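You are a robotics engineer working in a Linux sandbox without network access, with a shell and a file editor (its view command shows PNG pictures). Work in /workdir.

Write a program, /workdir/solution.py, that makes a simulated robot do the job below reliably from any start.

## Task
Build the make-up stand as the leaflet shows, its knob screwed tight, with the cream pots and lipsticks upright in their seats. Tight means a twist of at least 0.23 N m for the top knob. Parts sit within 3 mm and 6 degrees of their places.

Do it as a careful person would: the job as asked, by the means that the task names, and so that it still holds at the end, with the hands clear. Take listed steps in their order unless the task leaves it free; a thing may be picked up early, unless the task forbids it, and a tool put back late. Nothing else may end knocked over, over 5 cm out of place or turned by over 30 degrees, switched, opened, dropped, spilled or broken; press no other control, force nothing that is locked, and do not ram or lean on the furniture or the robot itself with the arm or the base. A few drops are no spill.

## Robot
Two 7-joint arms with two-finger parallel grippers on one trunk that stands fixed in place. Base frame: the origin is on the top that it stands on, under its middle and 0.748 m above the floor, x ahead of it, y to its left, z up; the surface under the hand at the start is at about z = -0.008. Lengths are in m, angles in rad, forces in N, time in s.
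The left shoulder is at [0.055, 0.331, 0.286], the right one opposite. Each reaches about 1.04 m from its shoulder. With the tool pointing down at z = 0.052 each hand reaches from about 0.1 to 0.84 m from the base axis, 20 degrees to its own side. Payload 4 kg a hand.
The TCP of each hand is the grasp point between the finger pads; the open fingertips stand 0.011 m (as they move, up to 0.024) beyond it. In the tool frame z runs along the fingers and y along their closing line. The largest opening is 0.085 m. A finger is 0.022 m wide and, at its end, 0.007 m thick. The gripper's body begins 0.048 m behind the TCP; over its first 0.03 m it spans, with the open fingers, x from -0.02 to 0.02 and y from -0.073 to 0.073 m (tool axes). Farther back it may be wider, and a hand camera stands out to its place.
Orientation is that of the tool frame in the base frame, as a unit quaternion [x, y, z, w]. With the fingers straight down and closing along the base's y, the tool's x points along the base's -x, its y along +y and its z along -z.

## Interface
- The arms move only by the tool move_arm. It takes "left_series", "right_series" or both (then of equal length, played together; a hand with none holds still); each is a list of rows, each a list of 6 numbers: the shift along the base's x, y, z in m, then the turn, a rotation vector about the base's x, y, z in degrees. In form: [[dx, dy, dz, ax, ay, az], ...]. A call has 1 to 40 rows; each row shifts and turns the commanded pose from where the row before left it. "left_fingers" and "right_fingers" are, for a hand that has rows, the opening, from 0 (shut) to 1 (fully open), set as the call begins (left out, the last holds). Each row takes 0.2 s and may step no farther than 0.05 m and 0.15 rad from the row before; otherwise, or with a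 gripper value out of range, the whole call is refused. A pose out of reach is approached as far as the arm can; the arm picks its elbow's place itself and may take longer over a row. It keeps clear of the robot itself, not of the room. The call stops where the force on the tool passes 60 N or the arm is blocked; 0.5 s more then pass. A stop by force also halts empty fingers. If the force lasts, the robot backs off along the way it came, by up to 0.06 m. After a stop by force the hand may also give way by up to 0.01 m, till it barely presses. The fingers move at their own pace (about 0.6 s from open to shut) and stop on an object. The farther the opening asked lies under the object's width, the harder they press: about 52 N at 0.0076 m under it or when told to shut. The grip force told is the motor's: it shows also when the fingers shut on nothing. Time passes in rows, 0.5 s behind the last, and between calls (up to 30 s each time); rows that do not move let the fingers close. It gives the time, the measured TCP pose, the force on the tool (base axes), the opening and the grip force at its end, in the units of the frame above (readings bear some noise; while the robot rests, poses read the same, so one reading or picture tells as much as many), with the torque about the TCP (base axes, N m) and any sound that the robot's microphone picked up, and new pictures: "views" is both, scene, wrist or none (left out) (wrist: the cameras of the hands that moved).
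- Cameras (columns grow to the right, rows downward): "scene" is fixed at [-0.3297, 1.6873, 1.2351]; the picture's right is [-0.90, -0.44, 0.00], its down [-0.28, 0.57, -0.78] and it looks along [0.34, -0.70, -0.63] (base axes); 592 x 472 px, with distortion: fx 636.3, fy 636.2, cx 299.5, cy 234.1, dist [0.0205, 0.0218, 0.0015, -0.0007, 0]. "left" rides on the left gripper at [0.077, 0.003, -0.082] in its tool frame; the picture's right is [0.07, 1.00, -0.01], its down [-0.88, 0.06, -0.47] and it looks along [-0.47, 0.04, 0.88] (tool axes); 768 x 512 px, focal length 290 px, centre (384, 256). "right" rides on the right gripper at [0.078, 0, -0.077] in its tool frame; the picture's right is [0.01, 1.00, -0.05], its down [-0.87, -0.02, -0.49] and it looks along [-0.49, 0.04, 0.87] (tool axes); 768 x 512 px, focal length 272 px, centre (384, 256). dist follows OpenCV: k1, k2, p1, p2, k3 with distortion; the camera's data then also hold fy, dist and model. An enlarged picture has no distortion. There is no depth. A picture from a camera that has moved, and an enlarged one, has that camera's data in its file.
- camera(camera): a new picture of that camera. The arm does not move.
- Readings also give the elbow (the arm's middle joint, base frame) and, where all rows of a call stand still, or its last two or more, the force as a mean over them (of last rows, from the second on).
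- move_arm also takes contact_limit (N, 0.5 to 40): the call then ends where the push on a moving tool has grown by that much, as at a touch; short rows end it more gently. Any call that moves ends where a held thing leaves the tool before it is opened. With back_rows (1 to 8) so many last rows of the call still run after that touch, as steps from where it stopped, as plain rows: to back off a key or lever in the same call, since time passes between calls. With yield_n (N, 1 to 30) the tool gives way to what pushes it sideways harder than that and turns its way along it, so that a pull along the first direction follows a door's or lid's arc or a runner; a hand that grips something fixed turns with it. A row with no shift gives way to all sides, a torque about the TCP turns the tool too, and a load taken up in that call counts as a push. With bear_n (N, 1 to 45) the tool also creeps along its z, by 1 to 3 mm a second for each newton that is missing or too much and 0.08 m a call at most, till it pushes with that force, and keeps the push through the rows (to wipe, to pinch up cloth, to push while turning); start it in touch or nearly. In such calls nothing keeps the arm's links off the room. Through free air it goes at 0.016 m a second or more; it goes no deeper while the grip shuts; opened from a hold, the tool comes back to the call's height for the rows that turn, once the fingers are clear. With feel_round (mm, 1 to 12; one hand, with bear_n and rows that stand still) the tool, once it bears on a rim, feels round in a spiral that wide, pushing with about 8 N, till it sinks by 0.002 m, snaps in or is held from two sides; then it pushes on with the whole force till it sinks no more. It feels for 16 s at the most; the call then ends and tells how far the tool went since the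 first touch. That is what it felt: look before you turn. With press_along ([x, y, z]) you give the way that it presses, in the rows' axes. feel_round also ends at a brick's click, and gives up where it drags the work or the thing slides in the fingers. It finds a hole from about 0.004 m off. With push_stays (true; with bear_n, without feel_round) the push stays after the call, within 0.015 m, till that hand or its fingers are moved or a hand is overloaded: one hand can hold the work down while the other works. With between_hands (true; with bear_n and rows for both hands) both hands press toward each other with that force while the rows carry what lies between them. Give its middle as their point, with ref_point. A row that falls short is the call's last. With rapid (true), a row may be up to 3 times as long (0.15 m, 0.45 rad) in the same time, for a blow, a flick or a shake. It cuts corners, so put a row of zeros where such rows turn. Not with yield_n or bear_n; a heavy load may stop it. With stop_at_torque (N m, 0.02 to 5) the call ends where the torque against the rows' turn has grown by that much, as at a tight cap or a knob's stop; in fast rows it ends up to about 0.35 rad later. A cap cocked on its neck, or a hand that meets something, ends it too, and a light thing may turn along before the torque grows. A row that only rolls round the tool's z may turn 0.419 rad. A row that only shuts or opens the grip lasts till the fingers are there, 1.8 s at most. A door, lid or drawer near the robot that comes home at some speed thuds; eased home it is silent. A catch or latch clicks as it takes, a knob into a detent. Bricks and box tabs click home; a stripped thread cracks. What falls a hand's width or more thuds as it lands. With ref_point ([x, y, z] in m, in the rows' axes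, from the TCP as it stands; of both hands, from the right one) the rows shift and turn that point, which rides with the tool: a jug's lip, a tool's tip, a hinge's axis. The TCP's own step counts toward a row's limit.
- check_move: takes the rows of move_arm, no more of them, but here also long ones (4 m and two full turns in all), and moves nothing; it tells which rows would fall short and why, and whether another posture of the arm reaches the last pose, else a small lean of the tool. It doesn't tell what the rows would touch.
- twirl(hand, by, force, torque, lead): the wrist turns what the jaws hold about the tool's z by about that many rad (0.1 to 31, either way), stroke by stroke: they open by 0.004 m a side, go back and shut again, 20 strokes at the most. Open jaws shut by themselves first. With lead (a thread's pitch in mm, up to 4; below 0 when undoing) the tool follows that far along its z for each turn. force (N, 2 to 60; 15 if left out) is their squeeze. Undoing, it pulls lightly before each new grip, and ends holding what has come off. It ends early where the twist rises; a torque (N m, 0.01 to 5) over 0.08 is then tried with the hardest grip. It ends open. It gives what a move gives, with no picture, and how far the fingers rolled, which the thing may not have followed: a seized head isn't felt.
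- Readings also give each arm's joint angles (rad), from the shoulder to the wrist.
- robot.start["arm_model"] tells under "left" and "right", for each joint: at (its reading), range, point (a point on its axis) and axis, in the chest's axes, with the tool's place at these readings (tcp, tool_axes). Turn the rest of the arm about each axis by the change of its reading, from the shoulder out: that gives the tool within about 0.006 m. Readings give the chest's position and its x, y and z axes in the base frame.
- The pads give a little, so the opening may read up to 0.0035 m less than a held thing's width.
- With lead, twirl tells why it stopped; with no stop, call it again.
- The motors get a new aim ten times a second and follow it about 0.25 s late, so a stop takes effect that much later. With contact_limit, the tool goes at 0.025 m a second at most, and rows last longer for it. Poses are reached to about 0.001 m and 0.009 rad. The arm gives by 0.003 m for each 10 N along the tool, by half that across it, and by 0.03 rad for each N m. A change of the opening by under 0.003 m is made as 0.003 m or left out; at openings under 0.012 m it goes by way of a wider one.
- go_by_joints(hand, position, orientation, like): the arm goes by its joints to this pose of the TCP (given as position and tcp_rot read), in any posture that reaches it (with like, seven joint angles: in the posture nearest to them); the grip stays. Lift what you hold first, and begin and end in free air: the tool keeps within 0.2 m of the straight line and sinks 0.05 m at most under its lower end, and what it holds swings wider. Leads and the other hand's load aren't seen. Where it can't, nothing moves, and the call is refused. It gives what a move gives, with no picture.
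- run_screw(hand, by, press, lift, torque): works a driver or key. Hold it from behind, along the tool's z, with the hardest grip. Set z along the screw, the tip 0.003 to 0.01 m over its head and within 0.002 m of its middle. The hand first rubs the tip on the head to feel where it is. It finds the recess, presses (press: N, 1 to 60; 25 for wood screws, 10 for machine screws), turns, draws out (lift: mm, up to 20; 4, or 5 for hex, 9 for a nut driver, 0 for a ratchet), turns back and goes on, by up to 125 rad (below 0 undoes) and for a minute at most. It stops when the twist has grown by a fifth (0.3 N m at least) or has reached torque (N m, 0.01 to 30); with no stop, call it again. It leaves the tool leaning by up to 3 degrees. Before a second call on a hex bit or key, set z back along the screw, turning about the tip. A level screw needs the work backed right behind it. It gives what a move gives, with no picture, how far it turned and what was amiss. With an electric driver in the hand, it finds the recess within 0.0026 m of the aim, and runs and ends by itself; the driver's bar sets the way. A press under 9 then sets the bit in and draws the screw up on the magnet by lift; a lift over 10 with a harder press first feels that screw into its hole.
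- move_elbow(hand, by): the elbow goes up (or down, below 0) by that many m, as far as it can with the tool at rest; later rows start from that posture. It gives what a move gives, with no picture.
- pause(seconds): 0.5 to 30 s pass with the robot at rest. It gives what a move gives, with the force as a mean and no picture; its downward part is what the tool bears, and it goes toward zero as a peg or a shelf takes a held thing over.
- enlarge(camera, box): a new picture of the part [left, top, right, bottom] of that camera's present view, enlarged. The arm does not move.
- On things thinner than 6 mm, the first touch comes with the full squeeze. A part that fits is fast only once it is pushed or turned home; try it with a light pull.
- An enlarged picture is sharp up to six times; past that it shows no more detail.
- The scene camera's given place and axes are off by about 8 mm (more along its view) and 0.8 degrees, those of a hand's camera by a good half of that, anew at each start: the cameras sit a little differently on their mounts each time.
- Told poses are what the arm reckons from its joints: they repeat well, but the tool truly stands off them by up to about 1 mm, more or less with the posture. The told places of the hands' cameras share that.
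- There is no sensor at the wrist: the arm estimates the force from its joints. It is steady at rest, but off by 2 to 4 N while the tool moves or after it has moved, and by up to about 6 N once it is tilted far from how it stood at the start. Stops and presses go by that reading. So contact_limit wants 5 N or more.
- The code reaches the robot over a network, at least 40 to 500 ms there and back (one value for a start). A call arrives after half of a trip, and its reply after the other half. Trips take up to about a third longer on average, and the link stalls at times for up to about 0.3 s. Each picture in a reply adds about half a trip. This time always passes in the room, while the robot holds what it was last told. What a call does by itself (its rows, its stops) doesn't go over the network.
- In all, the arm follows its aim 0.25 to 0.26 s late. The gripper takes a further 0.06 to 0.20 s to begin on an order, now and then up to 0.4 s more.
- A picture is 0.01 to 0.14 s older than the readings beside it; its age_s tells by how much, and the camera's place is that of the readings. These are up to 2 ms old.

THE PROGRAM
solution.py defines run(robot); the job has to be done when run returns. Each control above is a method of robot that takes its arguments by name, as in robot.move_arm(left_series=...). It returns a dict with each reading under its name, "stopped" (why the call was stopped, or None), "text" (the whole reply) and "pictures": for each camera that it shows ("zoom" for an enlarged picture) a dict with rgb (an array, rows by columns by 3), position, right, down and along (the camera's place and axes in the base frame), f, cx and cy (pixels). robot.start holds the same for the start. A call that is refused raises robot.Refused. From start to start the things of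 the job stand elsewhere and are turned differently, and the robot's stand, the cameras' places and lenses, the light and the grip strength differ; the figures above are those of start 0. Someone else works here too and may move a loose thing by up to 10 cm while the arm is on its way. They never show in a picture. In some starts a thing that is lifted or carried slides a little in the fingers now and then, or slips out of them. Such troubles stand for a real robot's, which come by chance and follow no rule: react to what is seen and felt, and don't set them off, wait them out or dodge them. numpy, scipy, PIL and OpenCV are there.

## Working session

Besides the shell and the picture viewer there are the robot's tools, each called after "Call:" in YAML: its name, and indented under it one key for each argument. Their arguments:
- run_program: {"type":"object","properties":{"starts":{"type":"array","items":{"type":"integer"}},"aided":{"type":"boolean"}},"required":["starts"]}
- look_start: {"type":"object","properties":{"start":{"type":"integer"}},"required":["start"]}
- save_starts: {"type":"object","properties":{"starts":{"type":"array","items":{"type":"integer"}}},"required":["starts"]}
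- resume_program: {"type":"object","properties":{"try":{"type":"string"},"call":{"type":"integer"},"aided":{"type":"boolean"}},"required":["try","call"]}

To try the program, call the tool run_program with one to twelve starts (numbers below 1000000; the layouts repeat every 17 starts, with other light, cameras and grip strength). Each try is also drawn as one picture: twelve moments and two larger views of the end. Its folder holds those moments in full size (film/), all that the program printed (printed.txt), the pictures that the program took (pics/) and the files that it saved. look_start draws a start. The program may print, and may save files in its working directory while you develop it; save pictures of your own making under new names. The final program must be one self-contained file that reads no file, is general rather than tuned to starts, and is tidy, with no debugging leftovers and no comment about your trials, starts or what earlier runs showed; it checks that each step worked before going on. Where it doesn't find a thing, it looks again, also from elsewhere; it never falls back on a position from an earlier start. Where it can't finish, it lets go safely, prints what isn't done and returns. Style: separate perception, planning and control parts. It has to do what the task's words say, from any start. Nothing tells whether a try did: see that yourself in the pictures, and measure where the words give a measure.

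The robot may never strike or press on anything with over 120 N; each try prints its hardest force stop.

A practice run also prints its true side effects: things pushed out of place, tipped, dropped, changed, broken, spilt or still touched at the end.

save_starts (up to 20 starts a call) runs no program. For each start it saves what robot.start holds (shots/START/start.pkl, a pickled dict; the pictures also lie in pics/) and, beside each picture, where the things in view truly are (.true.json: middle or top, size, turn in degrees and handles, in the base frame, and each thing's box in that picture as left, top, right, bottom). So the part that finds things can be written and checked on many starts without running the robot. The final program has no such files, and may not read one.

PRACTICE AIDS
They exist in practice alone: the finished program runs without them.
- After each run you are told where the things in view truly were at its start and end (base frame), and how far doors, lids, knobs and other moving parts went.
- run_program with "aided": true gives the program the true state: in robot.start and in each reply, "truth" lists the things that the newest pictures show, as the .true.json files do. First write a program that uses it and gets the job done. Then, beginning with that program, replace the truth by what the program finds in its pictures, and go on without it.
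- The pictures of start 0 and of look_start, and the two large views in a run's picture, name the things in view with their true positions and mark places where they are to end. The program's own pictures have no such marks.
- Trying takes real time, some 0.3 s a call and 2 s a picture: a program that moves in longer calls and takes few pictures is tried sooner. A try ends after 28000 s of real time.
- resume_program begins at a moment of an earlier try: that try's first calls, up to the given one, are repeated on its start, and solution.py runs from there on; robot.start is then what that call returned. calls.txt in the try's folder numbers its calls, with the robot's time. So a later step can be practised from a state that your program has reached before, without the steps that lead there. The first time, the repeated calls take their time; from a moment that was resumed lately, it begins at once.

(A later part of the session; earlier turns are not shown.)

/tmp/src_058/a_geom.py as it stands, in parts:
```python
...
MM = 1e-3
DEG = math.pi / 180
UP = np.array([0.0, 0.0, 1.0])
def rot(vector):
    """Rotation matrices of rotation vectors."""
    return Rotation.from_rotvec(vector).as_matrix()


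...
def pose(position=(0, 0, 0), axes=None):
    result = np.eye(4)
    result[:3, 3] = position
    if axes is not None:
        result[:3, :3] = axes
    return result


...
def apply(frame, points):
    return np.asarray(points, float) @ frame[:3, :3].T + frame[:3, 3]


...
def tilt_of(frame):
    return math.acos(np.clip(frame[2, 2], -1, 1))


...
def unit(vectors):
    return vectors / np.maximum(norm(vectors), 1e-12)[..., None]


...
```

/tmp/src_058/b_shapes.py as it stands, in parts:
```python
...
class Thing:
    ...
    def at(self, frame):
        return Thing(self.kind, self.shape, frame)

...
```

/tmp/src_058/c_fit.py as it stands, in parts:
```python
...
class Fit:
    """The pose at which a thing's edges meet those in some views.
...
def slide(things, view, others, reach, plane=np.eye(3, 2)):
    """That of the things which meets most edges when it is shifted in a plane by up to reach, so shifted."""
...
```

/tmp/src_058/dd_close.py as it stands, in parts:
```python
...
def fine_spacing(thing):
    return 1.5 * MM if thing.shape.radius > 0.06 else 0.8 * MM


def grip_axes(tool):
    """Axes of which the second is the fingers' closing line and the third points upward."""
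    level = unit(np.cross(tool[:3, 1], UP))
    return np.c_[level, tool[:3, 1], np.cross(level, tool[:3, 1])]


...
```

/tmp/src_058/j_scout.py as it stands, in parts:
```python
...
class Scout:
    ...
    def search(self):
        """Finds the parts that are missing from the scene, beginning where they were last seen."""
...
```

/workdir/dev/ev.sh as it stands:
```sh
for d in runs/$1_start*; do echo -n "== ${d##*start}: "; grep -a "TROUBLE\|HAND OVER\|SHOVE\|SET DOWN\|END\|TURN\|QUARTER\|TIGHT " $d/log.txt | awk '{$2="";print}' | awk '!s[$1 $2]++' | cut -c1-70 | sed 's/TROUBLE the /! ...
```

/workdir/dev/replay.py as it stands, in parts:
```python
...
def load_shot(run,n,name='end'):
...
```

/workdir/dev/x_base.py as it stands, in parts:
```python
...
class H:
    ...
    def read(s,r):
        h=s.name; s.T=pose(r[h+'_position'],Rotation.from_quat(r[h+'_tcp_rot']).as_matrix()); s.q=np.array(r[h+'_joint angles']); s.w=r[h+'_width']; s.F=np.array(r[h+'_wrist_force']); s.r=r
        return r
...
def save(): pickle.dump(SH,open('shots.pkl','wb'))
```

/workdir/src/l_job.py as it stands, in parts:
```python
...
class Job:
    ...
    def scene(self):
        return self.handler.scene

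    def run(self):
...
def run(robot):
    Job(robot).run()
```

Call:
run_program:
  starts: [65,63,54,93,68,64,55]
  aided: true

```text
start 65: the program ran to its end; ended at 1216 s after 842 calls; force stops 0; side effects: none; picture: runs/059_start65/film.png
truly, at the start (base frame, m): stand foot middle [0.256, -0.138, 0.075], turned 168.0 degrees; large tier middle [0.497, -0.494, 0.012], turned -97.0 degrees; small tier middle [0.481, 0.148, 0.012], turned -175.0 degrees; square sleeve middle [0.223, -0.256, 0.033], turned -137.0 degrees; long divider middle [0.213, 0.204, 0.022], turned 33.0 degrees; long divider middle [0.224, 0.172, 0.022], turned 32.0 degrees; long divider middle [0.249, 0.148, 0.022], turned 33.0 degrees; long divider middle [0.268, 0.121, 0.022], turned 33.0 degrees; short divider middle [0.303, -0.357, 0.019], turned 12.0 degrees; short divider middle [0.31, -0.389, 0.019], turned 12.0 degrees; short divider middle [0.316, -0.422, 0.019], turned 12.0 degrees; short divider middle [0.323, -0.454, 0.019], turned 12.0 degrees; cream pot middle [0.386, -0.181, 0.016], turned 66.0 degrees; lipstick middle [0.458, -0.274, 0.032], turned 11.0 degrees; cream pot middle [0.172, -0.402, 0.016], turned -89.0 degrees; lipstick middle [0.091, -0.186, 0.032], turned -150.0 degrees
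truly, at the end (base frame, m): large tier middle [0.191, -0.079, 0.029], turned -106.0 degrees; small tier middle [0.191, -0.08, 0.126], turned -103.0 degrees; square sleeve middle [0.191, -0.08, 0.077], turned 164.0 degrees; long divider middle [0.24, -0.093, 0.038], turned -16.0 degrees; long divider middle [0.205, -0.03, 0.038], turned 74.0 degrees; long divider middle [0.177, -0.129, 0.038], turned 74.0 degrees; short divider middle [0.2, -0.042, 0.131], turned 77.0 degrees; short divider middle [0.182, -0.117, 0.131], turned 77.0 degrees; short divider middle [0.153, -0.071, 0.131], turned -13.0 degrees; short divider middle [0.23, -0.089, 0.131], turned -13.0 degrees; cream pot middle [0.143, -0.106, 0.036], turned -16.0 degrees; lipstick middle [0.214, -0.117, 0.149], turned 3.0 degrees; lipstick middle [0.154, -0.102, 0.149], turned -153.0 degrees; cream pot middle [0.217, -0.127, 0.036], turned -14.0 degrees; lipstick middle [0.228, -0.057, 0.149], turned 119.0 degrees; cream pot middle [0.238, -0.054, 0.036], turned -148.0 degrees
t 1193 cpu 92 rss 347

start 63: the program ran to its end; ended at 1263 s after 786 calls; force stops 0; side effects: none; picture: runs/059_start63/film.png
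truly, at the start (base frame, m): stand foot middle [0.24, -0.009, 0.087], turned 99.0 degrees; large tier middle [0.525, 0.292, 0.016], turned -88.0 degrees; small tier middle [0.454, -0.286, 0.016], turned -120.0 degrees; square sleeve middle [0.371, -0.076, 0.039], turned 123.0 degrees; long divider middle [0.282, 0.324, 0.027], turned 18.0 degrees; long divider middle [0.294, 0.288, 0.027], turned 18.0 degrees; long divider middle [0.306, 0.252, 0.027], turned 18.0 degrees; long divider middle [0.325, 0.22, 0.027], turned 18.0 degrees; short divider middle [0.264, -0.199, 0.023], turned 26.0 degrees; short divider middle [0.28, -0.233, 0.023], turned 26.0 degrees; short divider middle [0.297, -0.267, 0.023], turned 26.0 degrees; short divider middle [0.323, -0.295, 0.023], turned 26.0 degrees; cream pot middle [0.497, 0.021, 0.02], turned 124.0 degrees; lipstick middle [0.129, -0.185, 0.038], turned 34.0 degrees; cream pot middle [0.214, 0.417, 0.02], turned -114.0 degrees; cream pot middle [0.478, -0.123, 0.02], turned 115.0 degrees
truly, at the end (base frame, m): large tier middle [0.239, -0.009, 0.034], turned -173.0 degrees; small tier middle [0.24, -0.008, 0.144], turned -83.0 degrees; square sleeve middle [0.24, -0.008, 0.089], turned 97.0 degrees; long divider middle [0.246, -0.068, 0.045], turned -83.0 degrees; long divider middle [0.181, -0.016, 0.045], turned 7.0 degrees; long divider middle [0.232, 0.048, 0.045], turned 97.0 degrees; long divider middle [0.296, -0.002, 0.045], turned 7.0 degrees; short divider middle [0.235, 0.036, 0.151], turned 97.0 degrees; short divider middle [0.246, -0.052, 0.151], turned 97.0 degrees; short divider middle [0.196, -0.014, 0.151], turned 7.0 degrees; short divider middle [0.285, -0.003, 0.151], turned 7.0 degrees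; cream pot middle [0.191, 0.029, 0.043], turned -158.0 degrees; lipstick middle [0.201, 0.022, 0.171], turned 74.0 degrees; cream pot middle [0.277, 0.039, 0.043], turned -21.0 degrees; lipstick middle [0.28, -0.039, 0.171], turned -174.0 degrees; cream pot middle [0.287, -0.047, 0.043], turned 154.0 degrees
t 1247 cpu 127 rss 393

start 54: the program ran to its end; ended at 1259 s after 796 calls; force stops 0; side effects: none; picture: runs/059_start54/film.png
truly, at the start (base frame, m): stand foot middle [0.264, 0.111, 0.081], turned -16.0 degrees; large tier middle [0.489, 0.365, 0.008], turned -94.0 degrees; small tier middle [0.453, -0.255, 0.008], turned 160.0 degrees; square sleeve middle [0.25, -0.072, 0.032], turned -90.0 degrees; long divider middle [0.264, 0.36, 0.019], turned 15.0 degrees; long divider middle [0.274, 0.322, 0.019], turned 15.0 degrees; long divider middle [0.284, 0.285, 0.019], turned 15.0 degrees; long divider middle [0.293, 0.247, 0.019], turned 15.0 degrees; short divider middle [0.25, -0.156, 0.015], turned 18.0 degrees; short divider middle [0.253, -0.196, 0.015], turned 18.0 degrees; short divider middle [0.274, -0.23, 0.015], turned 18.0 degrees; short divider middle [0.286, -0.267, 0.015], turned 18.0 degrees; cream pot middle [0.468, 0.176, 0.012], turned -96.0 degrees; lipstick middle [0.35, -0.036, 0.03], turned -159.0 degrees; cream pot middle [0.154, 0.305, 0.012], turned -91.0 degrees; lipstick middle [0.409, 0.011, 0.03], turned -59.0 degrees
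truly, at the end (base frame, m): large tier middle [0.259, 0.06, 0.027], turned 133.0 degrees; small tier middle [0.259, 0.059, 0.14], turned 132.0 degrees; square sleeve middle [0.259, 0.059, 0.083], turned -138.0 degrees; long divider middle [0.303, 0.101, 0.038], turned 43.0 degrees; long divider middle [0.216, 0.02, 0.038], turned -137.0 degrees; long divider middle [0.219, 0.105, 0.038], turned -47.0 degrees; long divider middle [0.3, 0.016, 0.038], turned -47.0 degrees; short divider middle [0.224, 0.028, 0.146], turned 42.0 degrees; short divider middle [0.293, 0.09, 0.146], turned 42.0 degrees; short divider middle [0.229, 0.093, 0.146], turned 132.0 degrees; short divider middle [0.29, 0.025, 0.146], turned -48.0 degrees; cream pot middle [0.197, 0.062, 0.036], turned -67.0 degrees; lipstick middle [0.309, 0.057, 0.167], turned -134.0 degrees; cream pot middle [0.262, 0.124, 0.036], turned -12.0 degrees; lipstick middle [0.209, 0.061, 0.167], turned -86.0 degrees; cream pot middle [0.321, 0.057, 0.036], turned -150.0 degrees
t 1246 cpu 111 rss 376

start 93: the program ran to its end; ended at 1282 s after 884 calls; force stops 0; side effects: none; picture: runs/059_start93/film.png
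truly, at the start (base frame, m): stand foot middle [0.412, 0.388, 0.073], turned 119.0 degrees; large tier middle [0.527, 0.75, 0.008], turned -86.0 degrees; small tier middle [0.454, 0.146, 0.008], turned -120.0 degrees; square sleeve middle [0.358, 0.521, 0.029], turned 101.0 degrees; long divider middle [0.279, 0.837, 0.018], turned 33.0 degrees; long divider middle [0.297, 0.808, 0.018], turned 33.0 degrees; long divider middle [0.316, 0.78, 0.018], turned 33.0 degrees; long divider middle [0.334, 0.751, 0.018], turned 33.0 degrees; short divider middle [0.175, 0.226, 0.014], turned 27.0 degrees; short divider middle [0.19, 0.196, 0.014], turned 27.0 degrees; short divider middle [0.206, 0.165, 0.014], turned 27.0 degrees; short divider middle [0.221, 0.135, 0.014], turned 27.0 degrees; cream pot middle [0.183, 0.527, 0.012], turned -38.0 degrees; lipstick middle [0.154, 0.409, 0.028], turned 19.0 degrees; cream pot middle [0.261, 0.322, 0.012], turned -106.0 degrees; lipstick middle [0.21, 0.477, 0.028], turned -4.0 degrees
truly, at the end (base frame, m): large tier middle [0.413, 0.388, 0.025], turned -155.0 degrees; small tier middle [0.413, 0.389, 0.124], turned -65.0 degrees; square sleeve middle [0.413, 0.389, 0.075], turned 115.0 degrees; long divider middle [0.461, 0.41, 0.034], turned -155.0 degrees; long divider middle [0.366, 0.366, 0.034], turned -155.0 degrees; long divider middle [0.436, 0.341, 0.034], turned -65.0 degrees; long divider middle [0.391, 0.436, 0.034], turned 115.0 degrees; short divider middle [0.396, 0.426, 0.13], turned 115.0 degrees; short divider middle [0.43, 0.353, 0.13], turned 115.0 degrees; short divider middle [0.377, 0.371, 0.13], turned 25.0 degrees; short divider middle [0.45, 0.406, 0.13], turned 25.0 degrees; cream pot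 middle [0.465, 0.37, 0.032], turned -152.0 degrees; lipstick middle [0.428, 0.43, 0.148], turned 62.0 degrees; cream pot middle [0.36, 0.407, 0.032], turned 73.0 degrees; lipstick middle [0.372, 0.404, 0.148], turned -21.0 degrees; cream pot middle [0.432, 0.44, 0.032], turned -70.0 degrees
t 1267 cpu 141 rss 397

start 68: the program ran to its end; ended at 1667 s after 995 calls; force stops 0; side effects: none; picture: runs/059_start68/film.png
truly, at the start (base frame, m): stand foot middle [0.258, 0.445, 0.075], turned 0.0 degrees; large tier middle [0.442, 0.755, 0.007], turned -90.0 degrees; small tier middle [0.427, 0.135, 0.007], turned -77.0 degrees; square sleeve middle [0.501, 0.382, 0.029], turned -155.0 degrees; long divider middle [0.217, 0.785, 0.018], turned 39.0 degrees; long divider middle [0.24, 0.757, 0.018], turned 39.0 degrees; long divider middle [0.262, 0.729, 0.018], turned 39.0 degrees; long divider middle [0.285, 0.701, 0.018], turned 39.0 degrees; short divider middle [0.214, 0.273, 0.014], turned 28.0 degrees; short divider middle [0.231, 0.241, 0.014], turned 28.0 degrees; short divider middle [0.247, 0.209, 0.014], turned 28.0 degrees; short divider middle [0.264, 0.177, 0.014], turned 28.0 degrees; cream pot middle [0.193, 0.078, 0.011], turned -130.0 degrees; lipstick middle [0.129, 0.453, 0.028], turned 154.0 degrees; cream pot middle [0.101, 0.532, 0.011], turned 108.0 degrees; lipstick middle [0.129, 0.273, 0.028], turned -145.0 degrees
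truly, at the end (base frame, m): large tier middle [0.265, 0.443, 0.025], turned -95.0 degrees; small tier middle [0.266, 0.443, 0.13], turned -96.0 degrees; square sleeve middle [0.266, 0.443, 0.078], turned -6.0 degrees; long divider middle [0.27, 0.498, 0.035], turned -95.0 degrees; long divider middle [0.261, 0.387, 0.035], turned -95.0 degrees; long divider middle [0.32, 0.438, 0.035], turned -5.0 degrees; long divider middle [0.209, 0.448, 0.035], turned 175.0 degrees; short divider middle [0.262, 0.402, 0.136], turned 84.0 degrees; short divider middle [0.224, 0.448, 0.136], turned -6.0 degrees; short divider middle [0.271, 0.485, 0.136], turned 84.0 degrees; short divider middle [0.309, 0.439, 0.136], turned -6.0 degrees; cream pot middle [0.22, 0.406, 0.033], turned 67.0 degrees; lipstick middle [0.236, 0.481, 0.155], turned 156.0 degrees; cream pot middle [0.228, 0.488, 0.033], turned -163.0 degrees; lipstick middle [0.303, 0.473, 0.155], turned -100.0 degrees; cream pot middle [0.31, 0.481, 0.033], turned 1.0 degrees
t 1651 cpu 179 rss 396

start 64: the program ran to its end; ended at 1224 s after 842 calls; force stops 0; side effects: none; picture: runs/059_start64/film.png
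truly, at the start (base frame, m): stand foot middle [0.358, -0.029, 0.082], turned 15.0 degrees; large tier middle [0.456, 0.356, 0.009], turned -83.0 degrees; small tier middle [0.387, -0.25, 0.009], turned -74.0 degrees; square sleeve middle [0.501, -0.096, 0.033], turned 119.0 degrees; long divider middle [0.211, 0.426, 0.02], turned -5.0 degrees; long divider middle [0.207, 0.388, 0.02], turned -5.0 degrees; long divider middle [0.204, 0.349, 0.02], turned -5.0 degrees; long divider middle [0.201, 0.311, 0.02], turned -5.0 degrees; short divider middle [0.211, -0.116, 0.016], turned 6.0 degrees; short divider middle [0.215, -0.154, 0.016], turned 6.0 degrees; short divider middle [0.216, -0.194, 0.016], turned 6.0 degrees; short divider middle [0.223, -0.231, 0.016], turned 6.0 degrees; cream pot middle [0.321, 0.175, 0.013], turned 58.0 degrees; lipstick middle [0.201, 0.023, 0.031], turned -28.0 degrees; cream pot middle [0.218, 0.231, 0.013], turned 106.0 degrees; lipstick middle [0.212, 0.065, 0.031], turned -76.0 degrees
truly, at the end (base frame, m): large tier middle [0.36, -0.025, 0.028], turned -171.0 degrees; small tier middle [0.36, -0.025, 0.141], turned -81.0 degrees; square sleeve middle [0.36, -0.026, 0.084], turned -170.0 degrees; long divider middle [0.351, 0.033, 0.039], turned 99.0 degrees; long divider middle [0.37, -0.083, 0.039], turned -81.0 degrees; long divider middle [0.419, -0.016, 0.039], turned 9.0 degrees; long divider middle [0.301, -0.035, 0.039], turned -171.0 degrees; short divider middle [0.315, -0.033, 0.147], turned 9.0 degrees; short divider middle [0.406, -0.018, 0.147], turned 9.0 degrees; short divider middle [0.368, -0.07, 0.147], turned -81.0 degrees; short divider middle [0.352, 0.02, 0.147], turned 99.0 degrees; cream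 pot middle [0.397, 0.026, 0.037], turned 73.0 degrees; lipstick middle [0.319, 0.004, 0.168], turned 6.0 degrees; cream pot middle [0.309, 0.012, 0.037], turned 44.0 degrees; lipstick middle [0.39, 0.015, 0.168], turned -87.0 degrees; cream pot middle [0.323, -0.077, 0.037], turned -111.0 degrees
t 1210 cpu 109 rss 372

start 55: the program ran to its end; ended at 1079 s after 778 calls; force stops 0; side effects: none; picture: runs/059_start55/film.png
truly, at the start (base frame, m): stand foot middle [0.311, -0.014, 0.08], turned -73.0 degrees; large tier middle [0.47, 0.3, 0.013], turned -97.0 degrees; small tier middle [0.536, -0.294, 0.013], turned -65.0 degrees; square sleeve middle [0.515, -0.132, 0.035], turned -7.0 degrees; long divider middle [0.38, -0.343, 0.023], turned 159.0 degrees; long divider middle [0.299, 0.284, 0.023], turned -9.0 degrees; long divider middle [0.287, 0.25, 0.023], turned -10.0 degrees; long divider middle [0.305, 0.32, 0.023], turned 171.0 degrees; short divider middle [0.404, -0.276, 0.02], turned -20.0 degrees; short divider middle [0.392, -0.309, 0.02], turned -20.0 degrees; short divider middle [0.289, 0.214, 0.02], turned -8.0 degrees; short divider middle [0.359, -0.373, 0.02], turned -21.0 degrees; cream pot middle [0.18, 0.079, 0.017], turned -48.0 degrees; lipstick middle [0.126, 0.127, 0.033], turned 157.0 degrees; cream pot middle [0.499, -0.067, 0.017], turned -179.0 degrees; lipstick middle [0.229, -0.199, 0.033], turned 141.0 degrees
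truly, at the end (base frame, m): large tier middle [0.311, -0.016, 0.03], turned -166.0 degrees; small tier middle [0.311, -0.017, 0.134], turned -78.0 degrees; square sleeve middle [0.311, -0.017, 0.082], turned 12.0 degrees; long divider middle [0.257, -0.03, 0.04], turned -166.0 degrees; long divider middle [0.324, -0.07, 0.04], turned -76.0 degrees; long divider middle [0.365, -0.003, 0.04], turned 14.0 degrees; long divider middle [0.298, 0.037, 0.04], turned -77.0 degrees; short divider middle [0.32, -0.058, 0.14], turned -78.0 degrees; short divider middle [0.269, -0.026, 0.14], turned 12.0 degrees; short divider middle [0.302, 0.024, 0.14], turned -78.0 degrees; short divider middle [0.352, -0.007, 0.14], turned 12.0 degrees; cream pot middle [0.361, -0.047, 0.038], turned -50.0 degrees; lipstick middle [0.272, 0.008, 0.159], turned -136.0 degrees; cream pot middle [0.341, 0.033, 0.038], turned 140.0 degrees; lipstick middle [0.287, -0.056, 0.159], turned 147.0 degrees; cream pot middle [0.261, 0.013, 0.038], turned -12.0 degrees
t 1063 cpu 102 rss 352
```

```bash
cd /workdir; bash dev/ev.sh 059; for d in runs/059_*; do echo -n "${d##*start} "; grep -aE "SITE|STEEP|FAKED" $d/log.txt | cut -c14- | sed 's/\(\.[0-9]\{3\}\)[0-9]*/\1/g; s/  */ /g' | tr '\n' '|' | cut -c1-300; echo; done
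```

```text
== 54: 238 SET DOWN left foot;1098 TIGHT [0.56 0.64 0.7 ];1245 END True;
== 55: 934 TIGHT [0.21 0.45 0.4 0.53];1063 END True;
== 63: 886 !knob is no longer where it was;1103 TIGHT [0.26 0.42 0.6 ];1247 END True;
== 64: 366 TURN right -90;392 QUARTER [3. 2. 2. 2.];1079 TIGHT [ 0. -0.11 -0.01 -0.09 -0.04 0.235 0.645 0.835];1210 END True;
== 65: 211 SET DOWN right knob;235 SET DOWN right foot;1039 TIGHT [-0.13 -0.07 0.02 0.07 0.14 0.475 0.505 0.495];1192 END True;
== 68: 288 SET DOWN left pot;341 !a lipstick is no longer where it was;375 SET DOWN left large tier;427 !a lipstick is no longer where it was;474 SET DOWN left large tier;669 TURN left -90;702 QUARTER [3. 2. 2. 2.];1489 TIGHT [0.33 0.26 0.25 0.17 0.33 0.36 0.4 0.31];1651 END True;
== 93: 272 SET DOWN left lipstick;435 TURN left 90;466 QUARTER [3. 2. 2. 2.];640 TURN left -90;668 QUARTER [6.84 5.84 5.84 5.84];1142 TIGHT [0.19 0.45 0.46 0.47];1267 END True;
54 SITE [ 0.26 0.06 -0.009] 45.000 foot [ 0.264 0.111 -0.009] 163.367|STEEP 27.0|

55 SITE [ 0.311 -0.013 -0.003] -162.615 foot [ 0.311 -0.013 -0.003] -162.615|FAKED|SITE [ 0.311 -0.013 -0.003] -162.765 foot [ 0.311 -0.013 -0.003] -162.765|STEEP 27.000|

63 SITE [ 0.24 -0.01 -0.001] -171.263 foot [ 0.24 -0.01 -0.001] -171.263|FAKED|SITE [ 0.24 -0.01 -0. ] -171.292 foot [ 0.24 -0.01 -0. ] -171.292|STEEP 26.999|

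64 SITE [ 0.358 -0.03 -0.008] -75.257 foot [ 0.358 -0.03 -0.008] -75.257|FAKED|SITE [ 0.358 -0.03 -0.009] -75.351 foot [ 0.358 -0.03 -0.009] -75.351|STEEP 27.0|

65 SITE [ 0.19 -0.082 -0.002] 78.0 foot [ 0.255 -0.138 -0.003] 168.289|STEEP 27.0|

68 SITE [ 0.259 0.446 -0.009] -179.607 foot [ 0.259 0.446 -0.009] -179.607|STEEP 27.0|

93 SITE [ 0.412 0.388 -0.007] 119.155 foot [ 0.412 0.388 -0.007] 119.155|FAKED|SITE [ 0.412 0.388 -0.007] 119.044 foot [ 0.412 0.388 -0.007] 119.044|STEEP 27.0|
```

```bash
cd /workdir; grep -av "   \. " runs/059_start68/log.txt | awk '$1>150 && $1<530' | grep -aE "lipstick|SITE|PICK|SET|TROUB|search" | cut -c1-120 | head -40; ls runs/059_start68/o | grep gone; python - <<'E'
import glob
from PIL import Image
fs=sorted(glob.glob('/workdir/runs/059_start68/o/*gone*.jpg'))
m=Image.new('RGB',(768*len(fs),512))
for i,f in enumerate(fs): m.paste(Image.open(f),(768*i,0))
m.save('/tmp/gone.png')
E
grep -n "def is_gone" -A22 src/*.py | cut -d- -f3- | cut -c1-170
```

```text
 186.4  71.7 search 22 {} 2 0
 226.8  74.9 search 24 {} 1 0
 236.5  78.8 search 26 {} 0 0
 236.5  78.9 found lipstick [0.129 0.453 0.028] yaw 157 tilt 0.1 [np.float64(0.99)]
 236.5  78.9 found lipstick [0.1   0.146 0.027] yaw 105 tilt 0.4 [np.float64(0.98)]
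 236.5  78.9 found lipstick [0.129 0.273 0.027] yaw 54 tilt 0.4 [np.float64(0.98)]
 236.5  78.9 found lipstick [0.311 0.257 0.027] yaw 98 tilt 0.0 [np.float64(0.91)]
 249.1  86.4 SITE [ 0.259  0.446 -0.009] -179.60740825698795 foot [ 0.259  0.446 -0.009] -179.60740825698795
 249.1  86.9 PICK left pot [0.39  0.456 0.01 ] cost 0.3 lean 10
 288.8  87.3 SET DOWN left pot [ 0.34   0.6   -0.009]
 310.5  90.0 PICK left large tier [0.441 0.755 0.006] cost 1.5 lean 20
 341.7  94.2 TROUBLE a lipstick is no longer where it was
 341.7  94.2 search 0 {'lipstick': 1} 0 0
 351.0  94.6 search 2 {'lipstick': 1} 0 2
 361.4  95.0 search 4 {'lipstick': 1} 0 3
 365.7  97.6 search 6 {'lipstick': 1} 0 3
 375.4  98.1 search 8 {} 0 0
 375.4  98.2 found lipstick [0.311 0.256 0.027] yaw -127 tilt 0.3 [np.float64(0.96)]
 375.4  98.2 SET DOWN left large tier [ 0.46   0.75  -0.009]
 400.0 105.5 PICK left large tier [0.46  0.752 0.007] cost 1.1 lean 20
 427.7 109.6 TROUBLE a lipstick is no longer where it was
 427.7 109.6 search 0 {'lipstick': 1} 0 0
 437.1 110.0 search 2 {'lipstick': 1} 0 0
 449.3 110.4 search 4 {'lipstick': 1} 0 2
 457.3 110.8 search 6 {'lipstick': 1} 0 2
 462.4 111.2 search 8 {'lipstick': 1} 0 2
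 470.6 111.7 search 10 {'lipstick': 1} 0 4
 474.7 112.3 search 12 {} 0 0
 474.7 112.3 found lipstick [0.129 0.453 0.027] yaw 110 tilt 0.6 [np.float64(1.02)]
 474.7 112.4 SET DOWN left large tier [ 0.46   0.75  -0.009]
 499.9 119.6 PICK left large tier [0.46  0.752 0.007] cost 1.1 lean 20
027_gone.jpg
036_gone.jpg
src/dd_close.py:19:def is_gone(thing, view, others):
    """Whether a view shows that a thing is not where it was."""
    small = thing.shape.radius < 0.06
    if small and presence(thing, view, others) > 0.15:
        return False
    fits = (Fit(slide([thing], view, others, reach), [view], loose_doubt(thing, 0.003), others, 3 * MM, spacing=2 * fine_spacing(thing))
            for reach in (MM, 6 * MM))
    return all(fit.quality < 0.6 if small else fit.count > 120 and fit.quality < 0.4 for fit in fits)


def refound(thing, views, others, first):
    """A loose thing as close views show it, or None if it is not there. Later views only shift it on its level."""
    turns = [0] if not thing.shape.symmetry else range(-42, 43, 3) if first and thing.kind in ("foot", "sleeve") else (-3, 0, 3)
    doubt = loose_doubt(thing, 0.003) if first else [0.002, 0.002, 0.0002, 0.002, 0.002, 0.05]
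    starts = [slide(turned(thing, turns), views[-1], others, 6 * MM)]
    if first and "divider" in thing.kind:
        starts = itertools.chain(starts, other_stances(starts[0], views, others))
    fit = best_of(Fit(start, views, doubt, others, spacing=fine_spacing(thing)) for start in starts)
    shot("find", views[-1], thing, fit, others)  #dev
    return thing.at(fit.pose) if bears_out(fit, thing, views[-1], others, 0.5 if thing.shape.symmetry else 0.35) else None


def other_stances(divider, views, others):
```

View /tmp/gone.png

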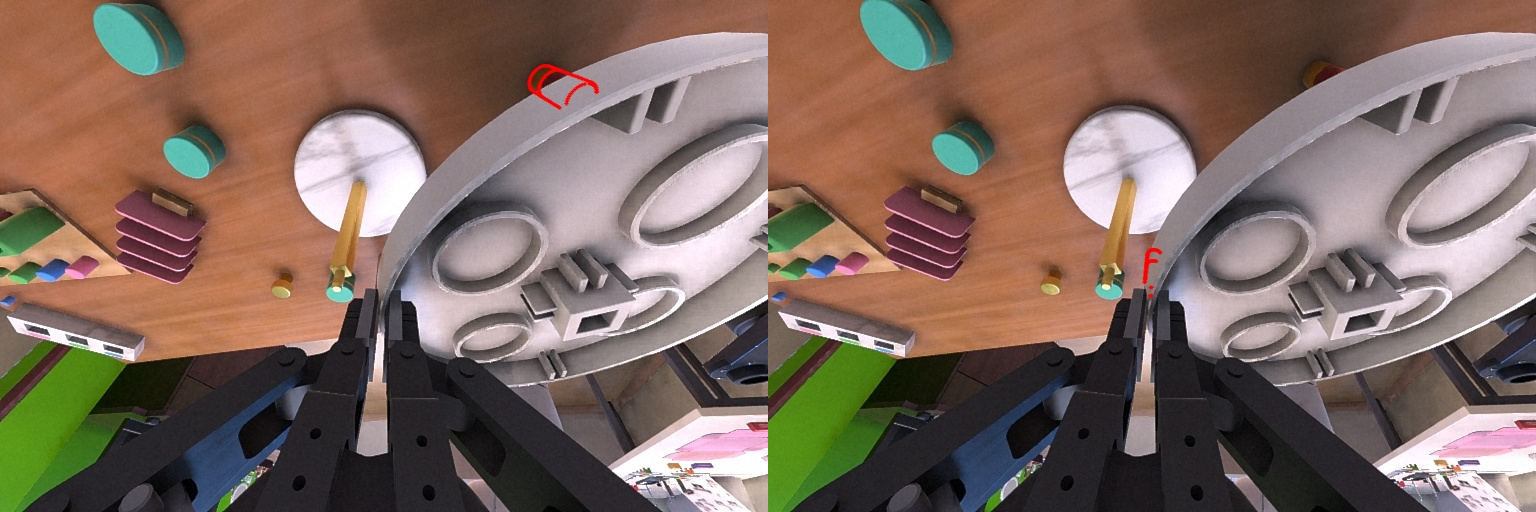

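```bash
cd /workdir; grep -av "   \. " runs/059_start68/log.txt | awk '($1>310 && $1<342) || ($1>375 && $1<428) || ($1>474 && $1<570)' | cut -c1-130; sed -n '/^def presence/,/^def is_gone/p' src/dd_close.py; sed -n '/def _view/,/def look/p' src/i_arm.py; sed -n '/^def in_sight/,/^$/p' src/*.py
```

```text
 310.5  88.1 FIT 021 stand foot q 1.00 w 0.99 n 378 [-0.  -0.  -0.3  0.  -0.   0. ]
 310.5  88.6 FIT 022 stand post q 0.98 w 0.96 n 121 [-0.1 -0.   0.  -0.   0.   0.1]
 310.5  90.0 PICK left large tier [0.441 0.755 0.006] cost 1.5 lean 20
 318.6  90.7 FIT 023 find large tier q 0.97 w 0.93 n 1718 [-0.1 -0.3  0.3  0.2 -0.   0. ]
 321.1  90.9 FIT 024 find large tier q 0.96 w 0.90 n 1303 [0.2 0.  0.4 0.2 0.1 0. ]
 327.4  91.0 INSERT left large tier 1
 336.3  91.3 FIT 025 held large tier q 0.08 w 0.07 n 936 [0.  0.  0.1 0.2 0.1 0.1]
 336.3  93.9 FIT 026 slid large tier q 0.22 w 0.22 n 1062 [  2.7  -1.9 -11.1   0.3   0.2   7.9]
 336.3  93.9 SLID False
 341.7  94.2 TROUBLE a lipstick is no longer where it was
 341.7  94.2 search 0 {'lipstick': 1} 0 0
 375.4  98.1 search 8 {} 0 0
 375.4  98.2 found lipstick [0.311 0.256 0.027] yaw -127 tilt 0.3 [np.float64(0.96)]
 375.4  98.2 SET DOWN left large tier [ 0.46   0.75  -0.009]
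 387.4  98.5 FIT 028 held large tier q 0.10 w 0.08 n 935 [-0.2  0.4 -0.   0.4 -0.3 -0.1]
 387.4 101.2 FIT 029 slid large tier q 0.22 w 0.14 n 969 [ 2.6  7.6 -4.2  3.4 -0.9  4. ]
 394.0 101.4 FIT 030 held large tier q 0.85 w 0.78 n 935 [ 0.4  1.5  0.  -0.1 -0.1  0.9]
 394.0 104.1 FIT 031 slid large tier q 0.85 w 0.77 n 935 [ 0.4  1.6  0.  -0.1 -0.2  0.9]
 400.0 105.5 PICK left large tier [0.46  0.752 0.007] cost 1.1 lean 20
 406.1 106.1 FIT 032 find large tier q 0.95 w 0.93 n 1714 [-0.4 -0.   0.4 -0.1 -0.   0.1]
 408.6 106.4 FIT 033 find large tier q 0.91 w 0.84 n 1305 [-0.   0.   0.3 -0.1 -0.1  0. ]
 415.0 106.4 INSERT left large tier 1
 422.3 106.7 FIT 034 held large tier q 0.10 w 0.09 n 937 [-0.1  0.2 -0.   0.5  0.2 -0.4]
 422.3 109.3 FIT 035 slid large tier q 0.20 w 0.12 n 1071 [  1.   -2.1 -13.1  -0.    0.7   8.1]
 427.7 109.6 TROUBLE a lipstick is no longer where it was
 427.7 109.6 search 0 {'lipstick': 1} 0 0
 474.7 112.3 search 12 {} 0 0
 474.7 112.3 found lipstick [0.129 0.453 0.027] yaw 110 tilt 0.6 [np.float64(1.02)]
 474.7 112.4 SET DOWN left large tier [ 0.46   0.75  -0.009]
 487.0 112.7 FIT 037 held large tier q 0.10 w 0.09 n 937 [ 0.  -0.2  0.  -0.2  0.1 -0.4]
 487.0 115.3 FIT 038 slid large tier q 0.22 w 0.17 n 1057 [  0.2   0.4 -12.2  -1.    2.3   2.8]
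 487.0 115.3 SLID False
 493.7 115.6 FIT 039 held large tier q 0.65 w 0.46 n 952 [-0.2  0.7 -0.5 -0.7  0.   1.1]
 493.7 118.2 FIT 040 slid large tier q 0.85 w 0.69 n 940 [-0.8  2.1  0.1 -0.5  0.   1.3]
 493.7 118.2 SLID False
 499.9 119.6 PICK left large tier [0.46  0.752 0.007] cost 1.1 lean 20
 507.7 120.2 FIT 041 find large tier q 0.94 w 0.89 n 1701 [-0.4  0.   0.5 -0.  -0.   0.1]
 510.7 120.5 FIT 042 find large tier q 0.93 w 0.82 n 1306 [ 0.3 -0.2  0.3 -0.1 -0.1 -0. ]
 517.2 120.6 INSERT left large tier 1
 524.3 120.8 FIT 043 held large tier q 0.10 w 0.09 n 941 [-0.5  0.3  0.3  0.3  0.3 -0.3]
 524.3 123.5 FIT 044 slid large tier q 0.21 w 0.13 n 1029 [-1.5  1.6 -9.3  0.8  0.5 -1. ]
 530.4 123.9 FIT 045 stand foot q 0.88 w 0.76 n 465 [-0.3 -0.3  0.6  0.1  0.  -0. ]
 530.4 124.0 FIT 046 stand post q 1.00 w 1.00 n 147 [-0.  0. -0.  0. -0. -0.]
 543.6 124.2 FIT 047 held large tier q 0.62 w 0.58 n 851 [-0.  -0.2 -0.5  0.1 -0.   0.9]
 543.6 124.2 DOWN large tier 0 0 off [-0.8  0.3  0.4  0.1  0.   0.8]
 547.2 124.6 FIT 048 left large tier q 0.87 w 0.78 n 1266 [0.8 0.6 0.9 0.  0.2 0.7]
 547.2 124.6 LEFT large tier off [0.8 0.6 0.9 0.  0.2 0.7]
 547.2 124.9 PICK left long divider [0.24  0.758 0.018] cost 0.6 lean 10
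 558.3 125.2 FIT 049 find long divider q 0.99 w 0.81 n 742 [ 0.3 -0.4  0.2  0.5 -0.4 -0.3]
 560.1 125.4 FIT 050 find long divider q 0.99 w 0.99 n 324 [-0.4 -0.2 -0.  -0.2 -0.2  0.1]
 565.9 125.4 INSERT left long divider 4
def presence(thing, view, others):
    """The share of a thing's unhidden spots that show its colour, or 1 if too few are in sight to tell."""
    patch = thing.shape.patch
    points = apply(thing.pose, np.vstack([patch.mean(0) + share * (patch[::len(patch) // 30 + 1] - patch.mean(0)) for share in (0.4, 0.8)]))
    seen = in_sight(points, view, others)
    mask = cv2.dilate(view.masks[thing.shape.colour], np.ones((5, 5), np.uint8))
    return sample(mask, view.project(points[seen])).mean() if seen.mean() > 0.3 else 1.0


def bears_out(fit, thing, view, others, least):
    """Whether a fit shows that the thing is there: by most of its edges, or by a least share of them and its colour."""
    return fit.quality > 0.8 or (fit.quality > least and presence(thing.at(fit.pose), view, others) > 0.3)


def is_gone(thing, view, others):
    def _view(self, picture, of_load=False):
        view = View(picture, self.correction, self.outlook(self.pose).screens[:1 if of_load else None])
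        if self.palette:
            view.masks = self.palette.masks(view)
        return view

    def outlook(self, tool):
        """A view without a picture of its own, which tells what the camera would have before it at a tool pose."""
        view = copy.copy(self.first_view)
        view.camera = tool @ self.mount @ self.correction
        view.screens = [self.hand.at(tool)] + ([self.load.at(tool @ self.load.pose)] if self.load else [])
        return view

    def look(self, points, margin=0.012, of_load=False):
def in_sight(points, view, others=()):
    """Which of the points a view shows."""
    seen = view.shows(view.project(points))
    for other in (*view.screens, *others):
        seen &= ~other.hides(points, view.eye)
    return seen
```

```bash
cd /workdir; for k in large small; do echo $k; for d in runs/04[0-5]_* runs/05[69]_*; do [ -f $d/log.txt ] && echo -n "${d##*start}:$(grep -a -m1 "held $k tier" $d/log.txt | awk '{print $9}')/$(grep -ac "DOWN $k tier" $d/log.txt) "; done; echo; done; python - <<'E'
import glob
from PIL import Image
fs=[glob.glob('/workdir/runs/059_start68/o/%03d_*.jpg'%n)[0] for n in (43,47)]
m=Image.new('RGB',(768*len(fs),512))
for i,f in enumerate(fs): m.paste(Image.open(f),(768*i,0))
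m.save('/tmp/gone.png')
E
sed -n '/^def steady_in_grip/,$p' src/dd_close.py;  awk '($1>507 && $1<548)' runs/059_start68/log.txt | grep -a "   \. " | cut -c1-140
```

```text
large
53:0.37/2 54:0.92/1 55:0.93/1 56:0.71/1 61:0.91/1 62:0.70/1 49:0.25/1 51:0.75/1 52:0.31/1 57:0.90/1 58:0.90/1 59:0.74/1 60:0.77/1 64:0.16/1 67:0.91/1 68:0.10/1 70:0.83/1 73:0.22/1 76:0.76/1 85:0.89/1 64:0.89/1 67:0.90/2 68:0.09/1 70:0.55/1 85:0.64/1 90:/0 93:0.90/1 63:0.74/1 69:0.65/1 71:0.14/1 75:0.93/1 84:0.81/1 90:0.76/1 92:0.93/2 68:0.12/1 74:0.69/1 77:0.81/1 81:0.72/1 84:0.76/1 85:0.08/2 93:0.89/1 236:0.13/3 241:0.48/1 52:0.21/2 65:0.91/1 68:0.09/1 92:0.94/2 93:0.88/1 54:0.67/1 55:0.93/1 63:0.86/1 64:0.94/1 65:0.83/1 68:0.08/1 93:0.87/1 
small
53:/0 54:/0 55:/0 56:/0 61:/0 62:/0 49:0.95/1 51:/0 52:0.81/1 57:0.77/1 58:0.80/1 59:0.81/1 60:0.81/1 64:/0 67:/0 68:/0 70:/0 73:0.84/1 76:0.82/1 85:/0 64:0.80/1 67:0.85/1 68:0.89/1 70:0.80/1 85:0.85/1 90:/0 93:0.87/1 63:0.88/1 69:0.81/2 71:0.86/1 75:0.91/1 84:0.39/1 90:0.80/1 92:0.79/1 68:0.84/1 74:0.76/1 77:0.68/1 81:0.94/1 84:0.91/1 85:0.17/1 93:0.91/1 236:0.91/1 241:0.82/1 52:0.93/1 65:0.79/1 68:0.90/1 92:0.78/1 93:0.94/1 54:0.90/1 55:0.83/1 63:0.76/1 64:0.62/1 65:0.83/1 68:0.86/1 93:0.94/1 
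def steady_in_grip(thing, view, others, tool):
    """The fit of a thing that sits between the fingers about as it is thought to."""
    fit = Fit(thing, [view], [0.0007, 0.0007, 0.0002, 0.01, 0.008, 0.01], others, 2 * MM, grip_axes(tool), spacing=fine_spacing(thing))
    shot("held", view, thing, fit, others)  #dev
    return fit


def slid_in_grip(thing, view, others, tool):
    """The fit of a thing that may have slid and swung between the fingers. A tier may also droop, and turn as its rim slides."""
    axes, turns, doubt, reach = grip_axes(tool), [0], [0.003, 0.0003, 0.003, 0.004, 0.1, 0.004], 2 * MM
    if "tier" in thing.kind:
        turns, doubt, reach = [0, -4, 4, -8, 8], [0.003, 0.001, 0.003, 0.05, 0.1, 0.05], 4 * MM
    swings = tool @ np.array([pose(axes=rot_y(angle * DEG)) for angle in range(-20, 21, 4)]) @ inverse(tool)
    fit = best_of(Fit(slide([thing.at(frame) for frame in swings @ start.pose], view, others, 0.012, axes[:, ::2]),
                      [view], doubt, others, reach, axes, spacing=fine_spacing(thing)) for start in turned(thing, turns))
    shot("slid", view, thing, fit, others)  #dev
    return fit


def as_shown(thing, views, others):
    """A thing that a hand has brought somewhere as close views show it, or None if it is not there."""
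    for start in (thing, slide([thing.at(raised(thing.pose, up * MM)) for up in range(0, 25, 4)], views[0], others, 6 * MM)):
        fit = Fit(start, views, [0.001] * 3 + [0.03] * 3, others, 2.5 * MM, spacing=fine_spacing(thing))
        shot("left", views[0], thing, fit, others)  #dev
        if bears_out(fit, thing, views[0], others, 0.6 if thing.shape.symmetry else 0.45):
            return thing.at(fit.pose)
    return None


 507.7 119.8    . l [367.7 785.6  94.3] e [ 1.  -0.5 -0.1] F [-0.2, 0.4, 0.3] w 14.0 g 0.1 Mz 0.06 
 510.7 120.3    . l [365.6 787.2  59.3] e [0.2 0.9 1. ] F [-0.2, -1.1, -0.4] w 14.0 g 0.0 Mz -0.03 
 512.4 120.5    . l [366.6 785.6  50.4] e [0.2 1.  0.3] F [0.3, -0.9, 1.0] w 14.0 g 0.1 Mz 0.03 
 514.2 120.6    . l [366.4 785.3  25. ] e [-0.1  0.8  0.7] F [-1.0, 0.1, 1.6] w 14.0 g 0.0 Mz 0.19 
 515.6 120.6    . l [366.4 785.2  25.2] e [-0.1  0.7  0.9] F [-0.9, -0.7, 2.1] w 3.6 g 27.0 Mz 0.11 
 517.2 120.6    . l [366.8 784.4  65.3] e [ 0.3 -0.1  1. ] F [-1.8, 0.3, -0.9] w 4.5 g 28.5 Mz -0.02 
 519.4 120.6    . l [366.2 784.8 225.2] e [-0.3  0.3  0.9] F [-1.2, -1.2, -2.7] w 4.5 g 28.8 Mz 0.00 
 521.9 120.6    . l [363.  655.9 234.4] e [0.2 0.5 0.9] F [-0.8, 0.1, -3.0] w 4.5 g 28.2 Mz 0.00 
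 524.3 120.7    . l [293.3 538.8 222.7] e [0.2 0.3 0.6] F [-2.1, -0.9, -1.7] w 4.5 g 28.6 Mz -0.03 
 530.4 123.7    . l [293.6 399.  222.4] e [0.5 0.5 0.3] F [-1.2, -0.9, -3.8] w 4.5 g 28.3 Mz 0.05 
 534.6 124.0    . l [293.5 537.9 222.8] e [ 0.7 -0.4  0.4] F [-2.5, -0.5, -3.2] w 4.5 g 27.9 Mz -0.10 
 535.6 124.0    . l [292.  538.4 204.7] e [-0.1 -0.2  0.4] F [-1.7, -0.8, -1.8] w 4.5 g 28.0 Mz 0.04 
 536.6 124.0    . l [292.7 538.1 196.9] e [-0.1 -0.4  0.5] F [-0.7, 0.2, -2.2] w 4.5 g 28.6 Mz 0.06 
 543.6 124.0    . l [292.2 538.6  43.3] e [-0.7  0.   2.4] F [-2.4, 1.9, 3.9] w 3.6 g 27.0 Mz 0.13 
 545.9 124.2    . l [292.4 538.7  43.3] e [-0.5  0.1  2.4] F [-1.3, 0.7, -0.2] w 14.0 g 0.1 Mz 0.16 
 547.2 124.2    . l [292.6 538.   84.6] e [-0.3 -0.6  0.8] F [-0.4, -0.2, -1.5] w 14.0 g 0.0 Mz -0.01 
```

View /tmp/gone.png

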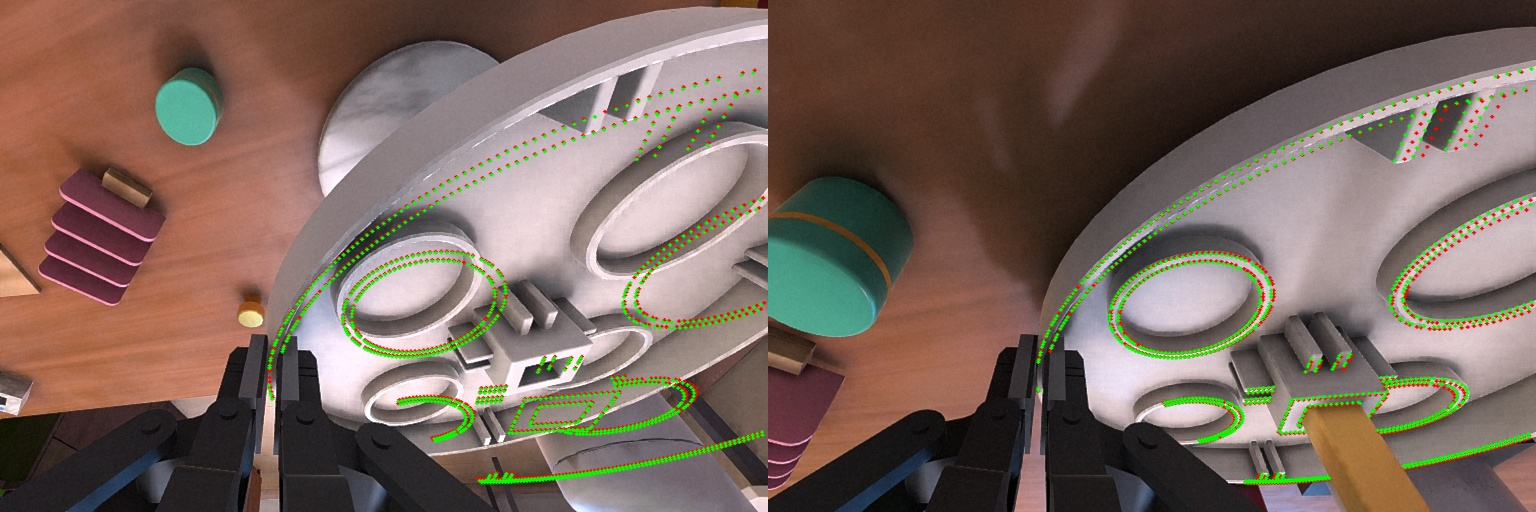

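```bash
cd /workdir; sed -n '/    def grip(/,/    def grip_gently/p' src/i_arm.py; sed -n '/^def grip_axes/,/^def steady/p' src/dd_close.py; sed -n '/^def slide/,/^def /p' src/c_fit.py; cd dev; cat > tmp.py <<'E'
from replay import *
import re
from multiprocessing import Pool
def one(run):
    L=open(run+'/log.txt',errors='ignore').read().split('\n')
    i=next((i for i,l in enumerate(L) if 'held large tier' in l),None)
    if i is None: return ''
    n=int(L[i].split()[3]); q=float(L[i].split()[8]); g=re.search(r'w \S+ g \S+',L[i-1]).group(0)
    try: s,v,t,others,fit=load_shot(run,n)
    except Exception as e: return ''
    tool=v.screens[0].pose; ax=unit(np.cross(UP,t.middle-tool[:3,3])); piv=apply(tool,[0,0,.018])
    best=max(((Fit(slide([t.at(pose(piv,rot(ax*d*DEG))@pose(-piv)@t.pose)],v,others,.004),[v],[0.003, 0.001, 0.003, 0.05, 0.1, 0.05],others,4*MM,grip_axes(tool),spacing=fine_spacing(t)),d) for d in (0,3,6,9,12,15)),key=lambda f:f[0].quality)
    f=best[0]
    return '%s q0 %.2f %s scale %.2f lean %.0f-> d %d q %.2f tilt %.1f hub %s\n'%(run[-11:],q,g,s.scene.unit*1e3,180-tilt_of(tool)/DEG,best[1],f.quality,tilt_of(f.pose)/DEG,((f.pose[:3,3]-t.pose[:3,3])*1e3).round(1))
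R=[r for p in ('045','056','059') for r in sorted(glob.glob('/workdir/runs/%s_*'%p))]
with Pool(2) as p:
    for r in p.map(one,R): sys.stdout.write(r)
E
time python tmp.py
```

```text
    def grip(self, width, hardest=False):
        """Grips a sturdy thing firmly, and tells whether it has the expected width."""
        self.open_to(0.0 if hardest else width - 0.008)
        return self.squeeze > 5 and -min(3.5 * MM, width - MM) < self.width - width < 2.5 * MM

    def grip_gently(self, width):
def grip_axes(tool):
    """Axes of which the second is the fingers' closing line and the third points upward."""
    level = unit(np.cross(tool[:3, 1], UP))
    return np.c_[level, tool[:3, 1], np.cross(level, tool[:3, 1])]


def steady_in_grip(thing, view, others, tool):
def slide(things, view, others, reach, plane=np.eye(3, 2)):
    """That of the things which meets most edges when it is shifted in a plane by up to reach, so shifted."""
    best, best_score = things[0], 0.0
    for thing in things:
        edges = Edges(thing, view, others, np.clip(thing.shape.radius / 16, MM, 6 * MM))
        if len(edges.local) < 8:
            continue
        steps = np.linspace(-reach, reach, 2 * int(np.clip(reach / (edges.pixel * 1.5), 1, 16)) + 1)
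        shifts = np.array(list(itertools.product(steps, steps))) @ plane.T
        pixels = view.project(apply(thing.pose, edges.local)[:, None] + shifts)
        scores = (np.minimum(edges.strengths(pixels), 0.12) * view.shows(pixels)).sum(0) / math.sqrt(len(pixels))
        if scores.max() > best_score:
            best, best_score = thing.at(shifted(thing.pose, shifts[scores.argmax()])), scores.max()
    return best


045_start68 q0 0.12 w 3.9 g 28.0 scale 1.00 lean 20-> d 9 q 0.94 tilt 6.9 hub [  2.3   5.  -11.5]
045_start74 q0 0.69 w 3.4 g 80.7 scale 1.00 lean 20-> d 0 q 0.69 tilt 0.4 hub [0.7 1.1 0.9]
045_start77 q0 0.81 w 3.1 g 71.2 scale 0.94 lean 20-> d 0 q 0.80 tilt 0.1 hub [-0.7  0.4 -1.1]
045_start81 q0 0.72 w 4.1 g 38.9 scale 1.08 lean 21-> d 0 q 0.72 tilt 0.8 hub [-0.2  2.2  1. ]
045_start84 q0 0.76 w 3.6 g 28.7 scale 0.98 lean 10-> d 0 q 0.77 tilt 0.3 hub [-0.9  1.2 -0.6]
045_start85 q0 0.08 w 2.9 g 39.1 scale 1.00 lean 10-> d 3 q 0.47 tilt 2.1 hub [ 1.1  0.5 -4.1]
045_start93 q0 0.89 w 3.7 g 56.4 scale 0.95 lean 10-> d 0 q 0.89 tilt 0.4 hub [-0.8  0.1  1.3]
56_start236 q0 0.13 w 4.1 g 30.0 scale 0.94 lean 20-> d 15 q 0.84 tilt 13.5 hub [ -0.3  -6.9 -26.5]
56_start241 q0 0.48 w 3.5 g 85.8 scale 1.08 lean 20-> d 0 q 0.68 tilt 0.9 hub [ 0.5 -1.8 -0.8]
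056_start52 q0 0.21 w 3.6 g 47.6 scale 1.07 lean 20-> d 0 q 0.77 tilt 1.4 hub [-0.3  3.6 -1.9]
056_start65 q0 0.91 w 3.3 g 45.4 scale 0.92 lean 10-> d 3 q 0.91 tilt 0.1 hub [ 0.6  1.3 -0.8]
056_start68 q0 0.09 w 4.5 g 28.5 scale 1.00 lean 19-> d 6 q 0.77 tilt 7.6 hub [  5.1   3.3 -12.8]
056_start92 q0 0.94 w 3.6 g 33.7 scale 1.01 lean 20-> d 0 q 0.94 tilt 1.1 hub [0.  0.3 1.2]
056_start93 q0 0.88 w 3.7 g 56.1 scale 0.95 lean 10-> d 0 q 0.88 tilt 0.1 hub [-1.   0.2  0.9]
059_start54 q0 0.67 w 3.6 g 87.6 scale 1.08 lean 10-> d 0 q 0.77 tilt 0.9 hub [ 1.5 -1.5 -0.8]
059_start55 q0 0.93 w 3.7 g 37.9 scale 0.99 lean 10-> d 0 q 0.93 tilt 0.3 hub [ 0.2 -0.7 -0.1]
059_start63 q0 0.86 w 3.5 g 57.8 scale 1.05 lean 10-> d 0 q 0.86 tilt 0.3 hub [1.  0.5 2.3]
059_start64 q0 0.94 w 3.5 g 30.8 scale 1.07 lean 20-> d 0 q 0.94 tilt 0.1 hub [ 0.7 -2.1 -0.9]
059_start65 q0 0.83 w 3.5 g 45.9 scale 0.93 lean 10-> d 0 q 0.83 tilt 0.5 hub [-0.8 -1.2 -1.3]
059_start68 q0 0.08 w 4.5 g 28.0 scale 1.00 lean 19-> d 6 q 0.80 tilt 7.5 hub [  4.2   1.9 -13. ]
059_start93 q0 0.87 w 3.7 g 55.9 scale 0.95 lean 10-> d 0 q 0.88 tilt 0.2 hub [-0.4 -0.1  0.9]
real	0m12.600s
user	0m18.171s
sys	0m0.599s
```

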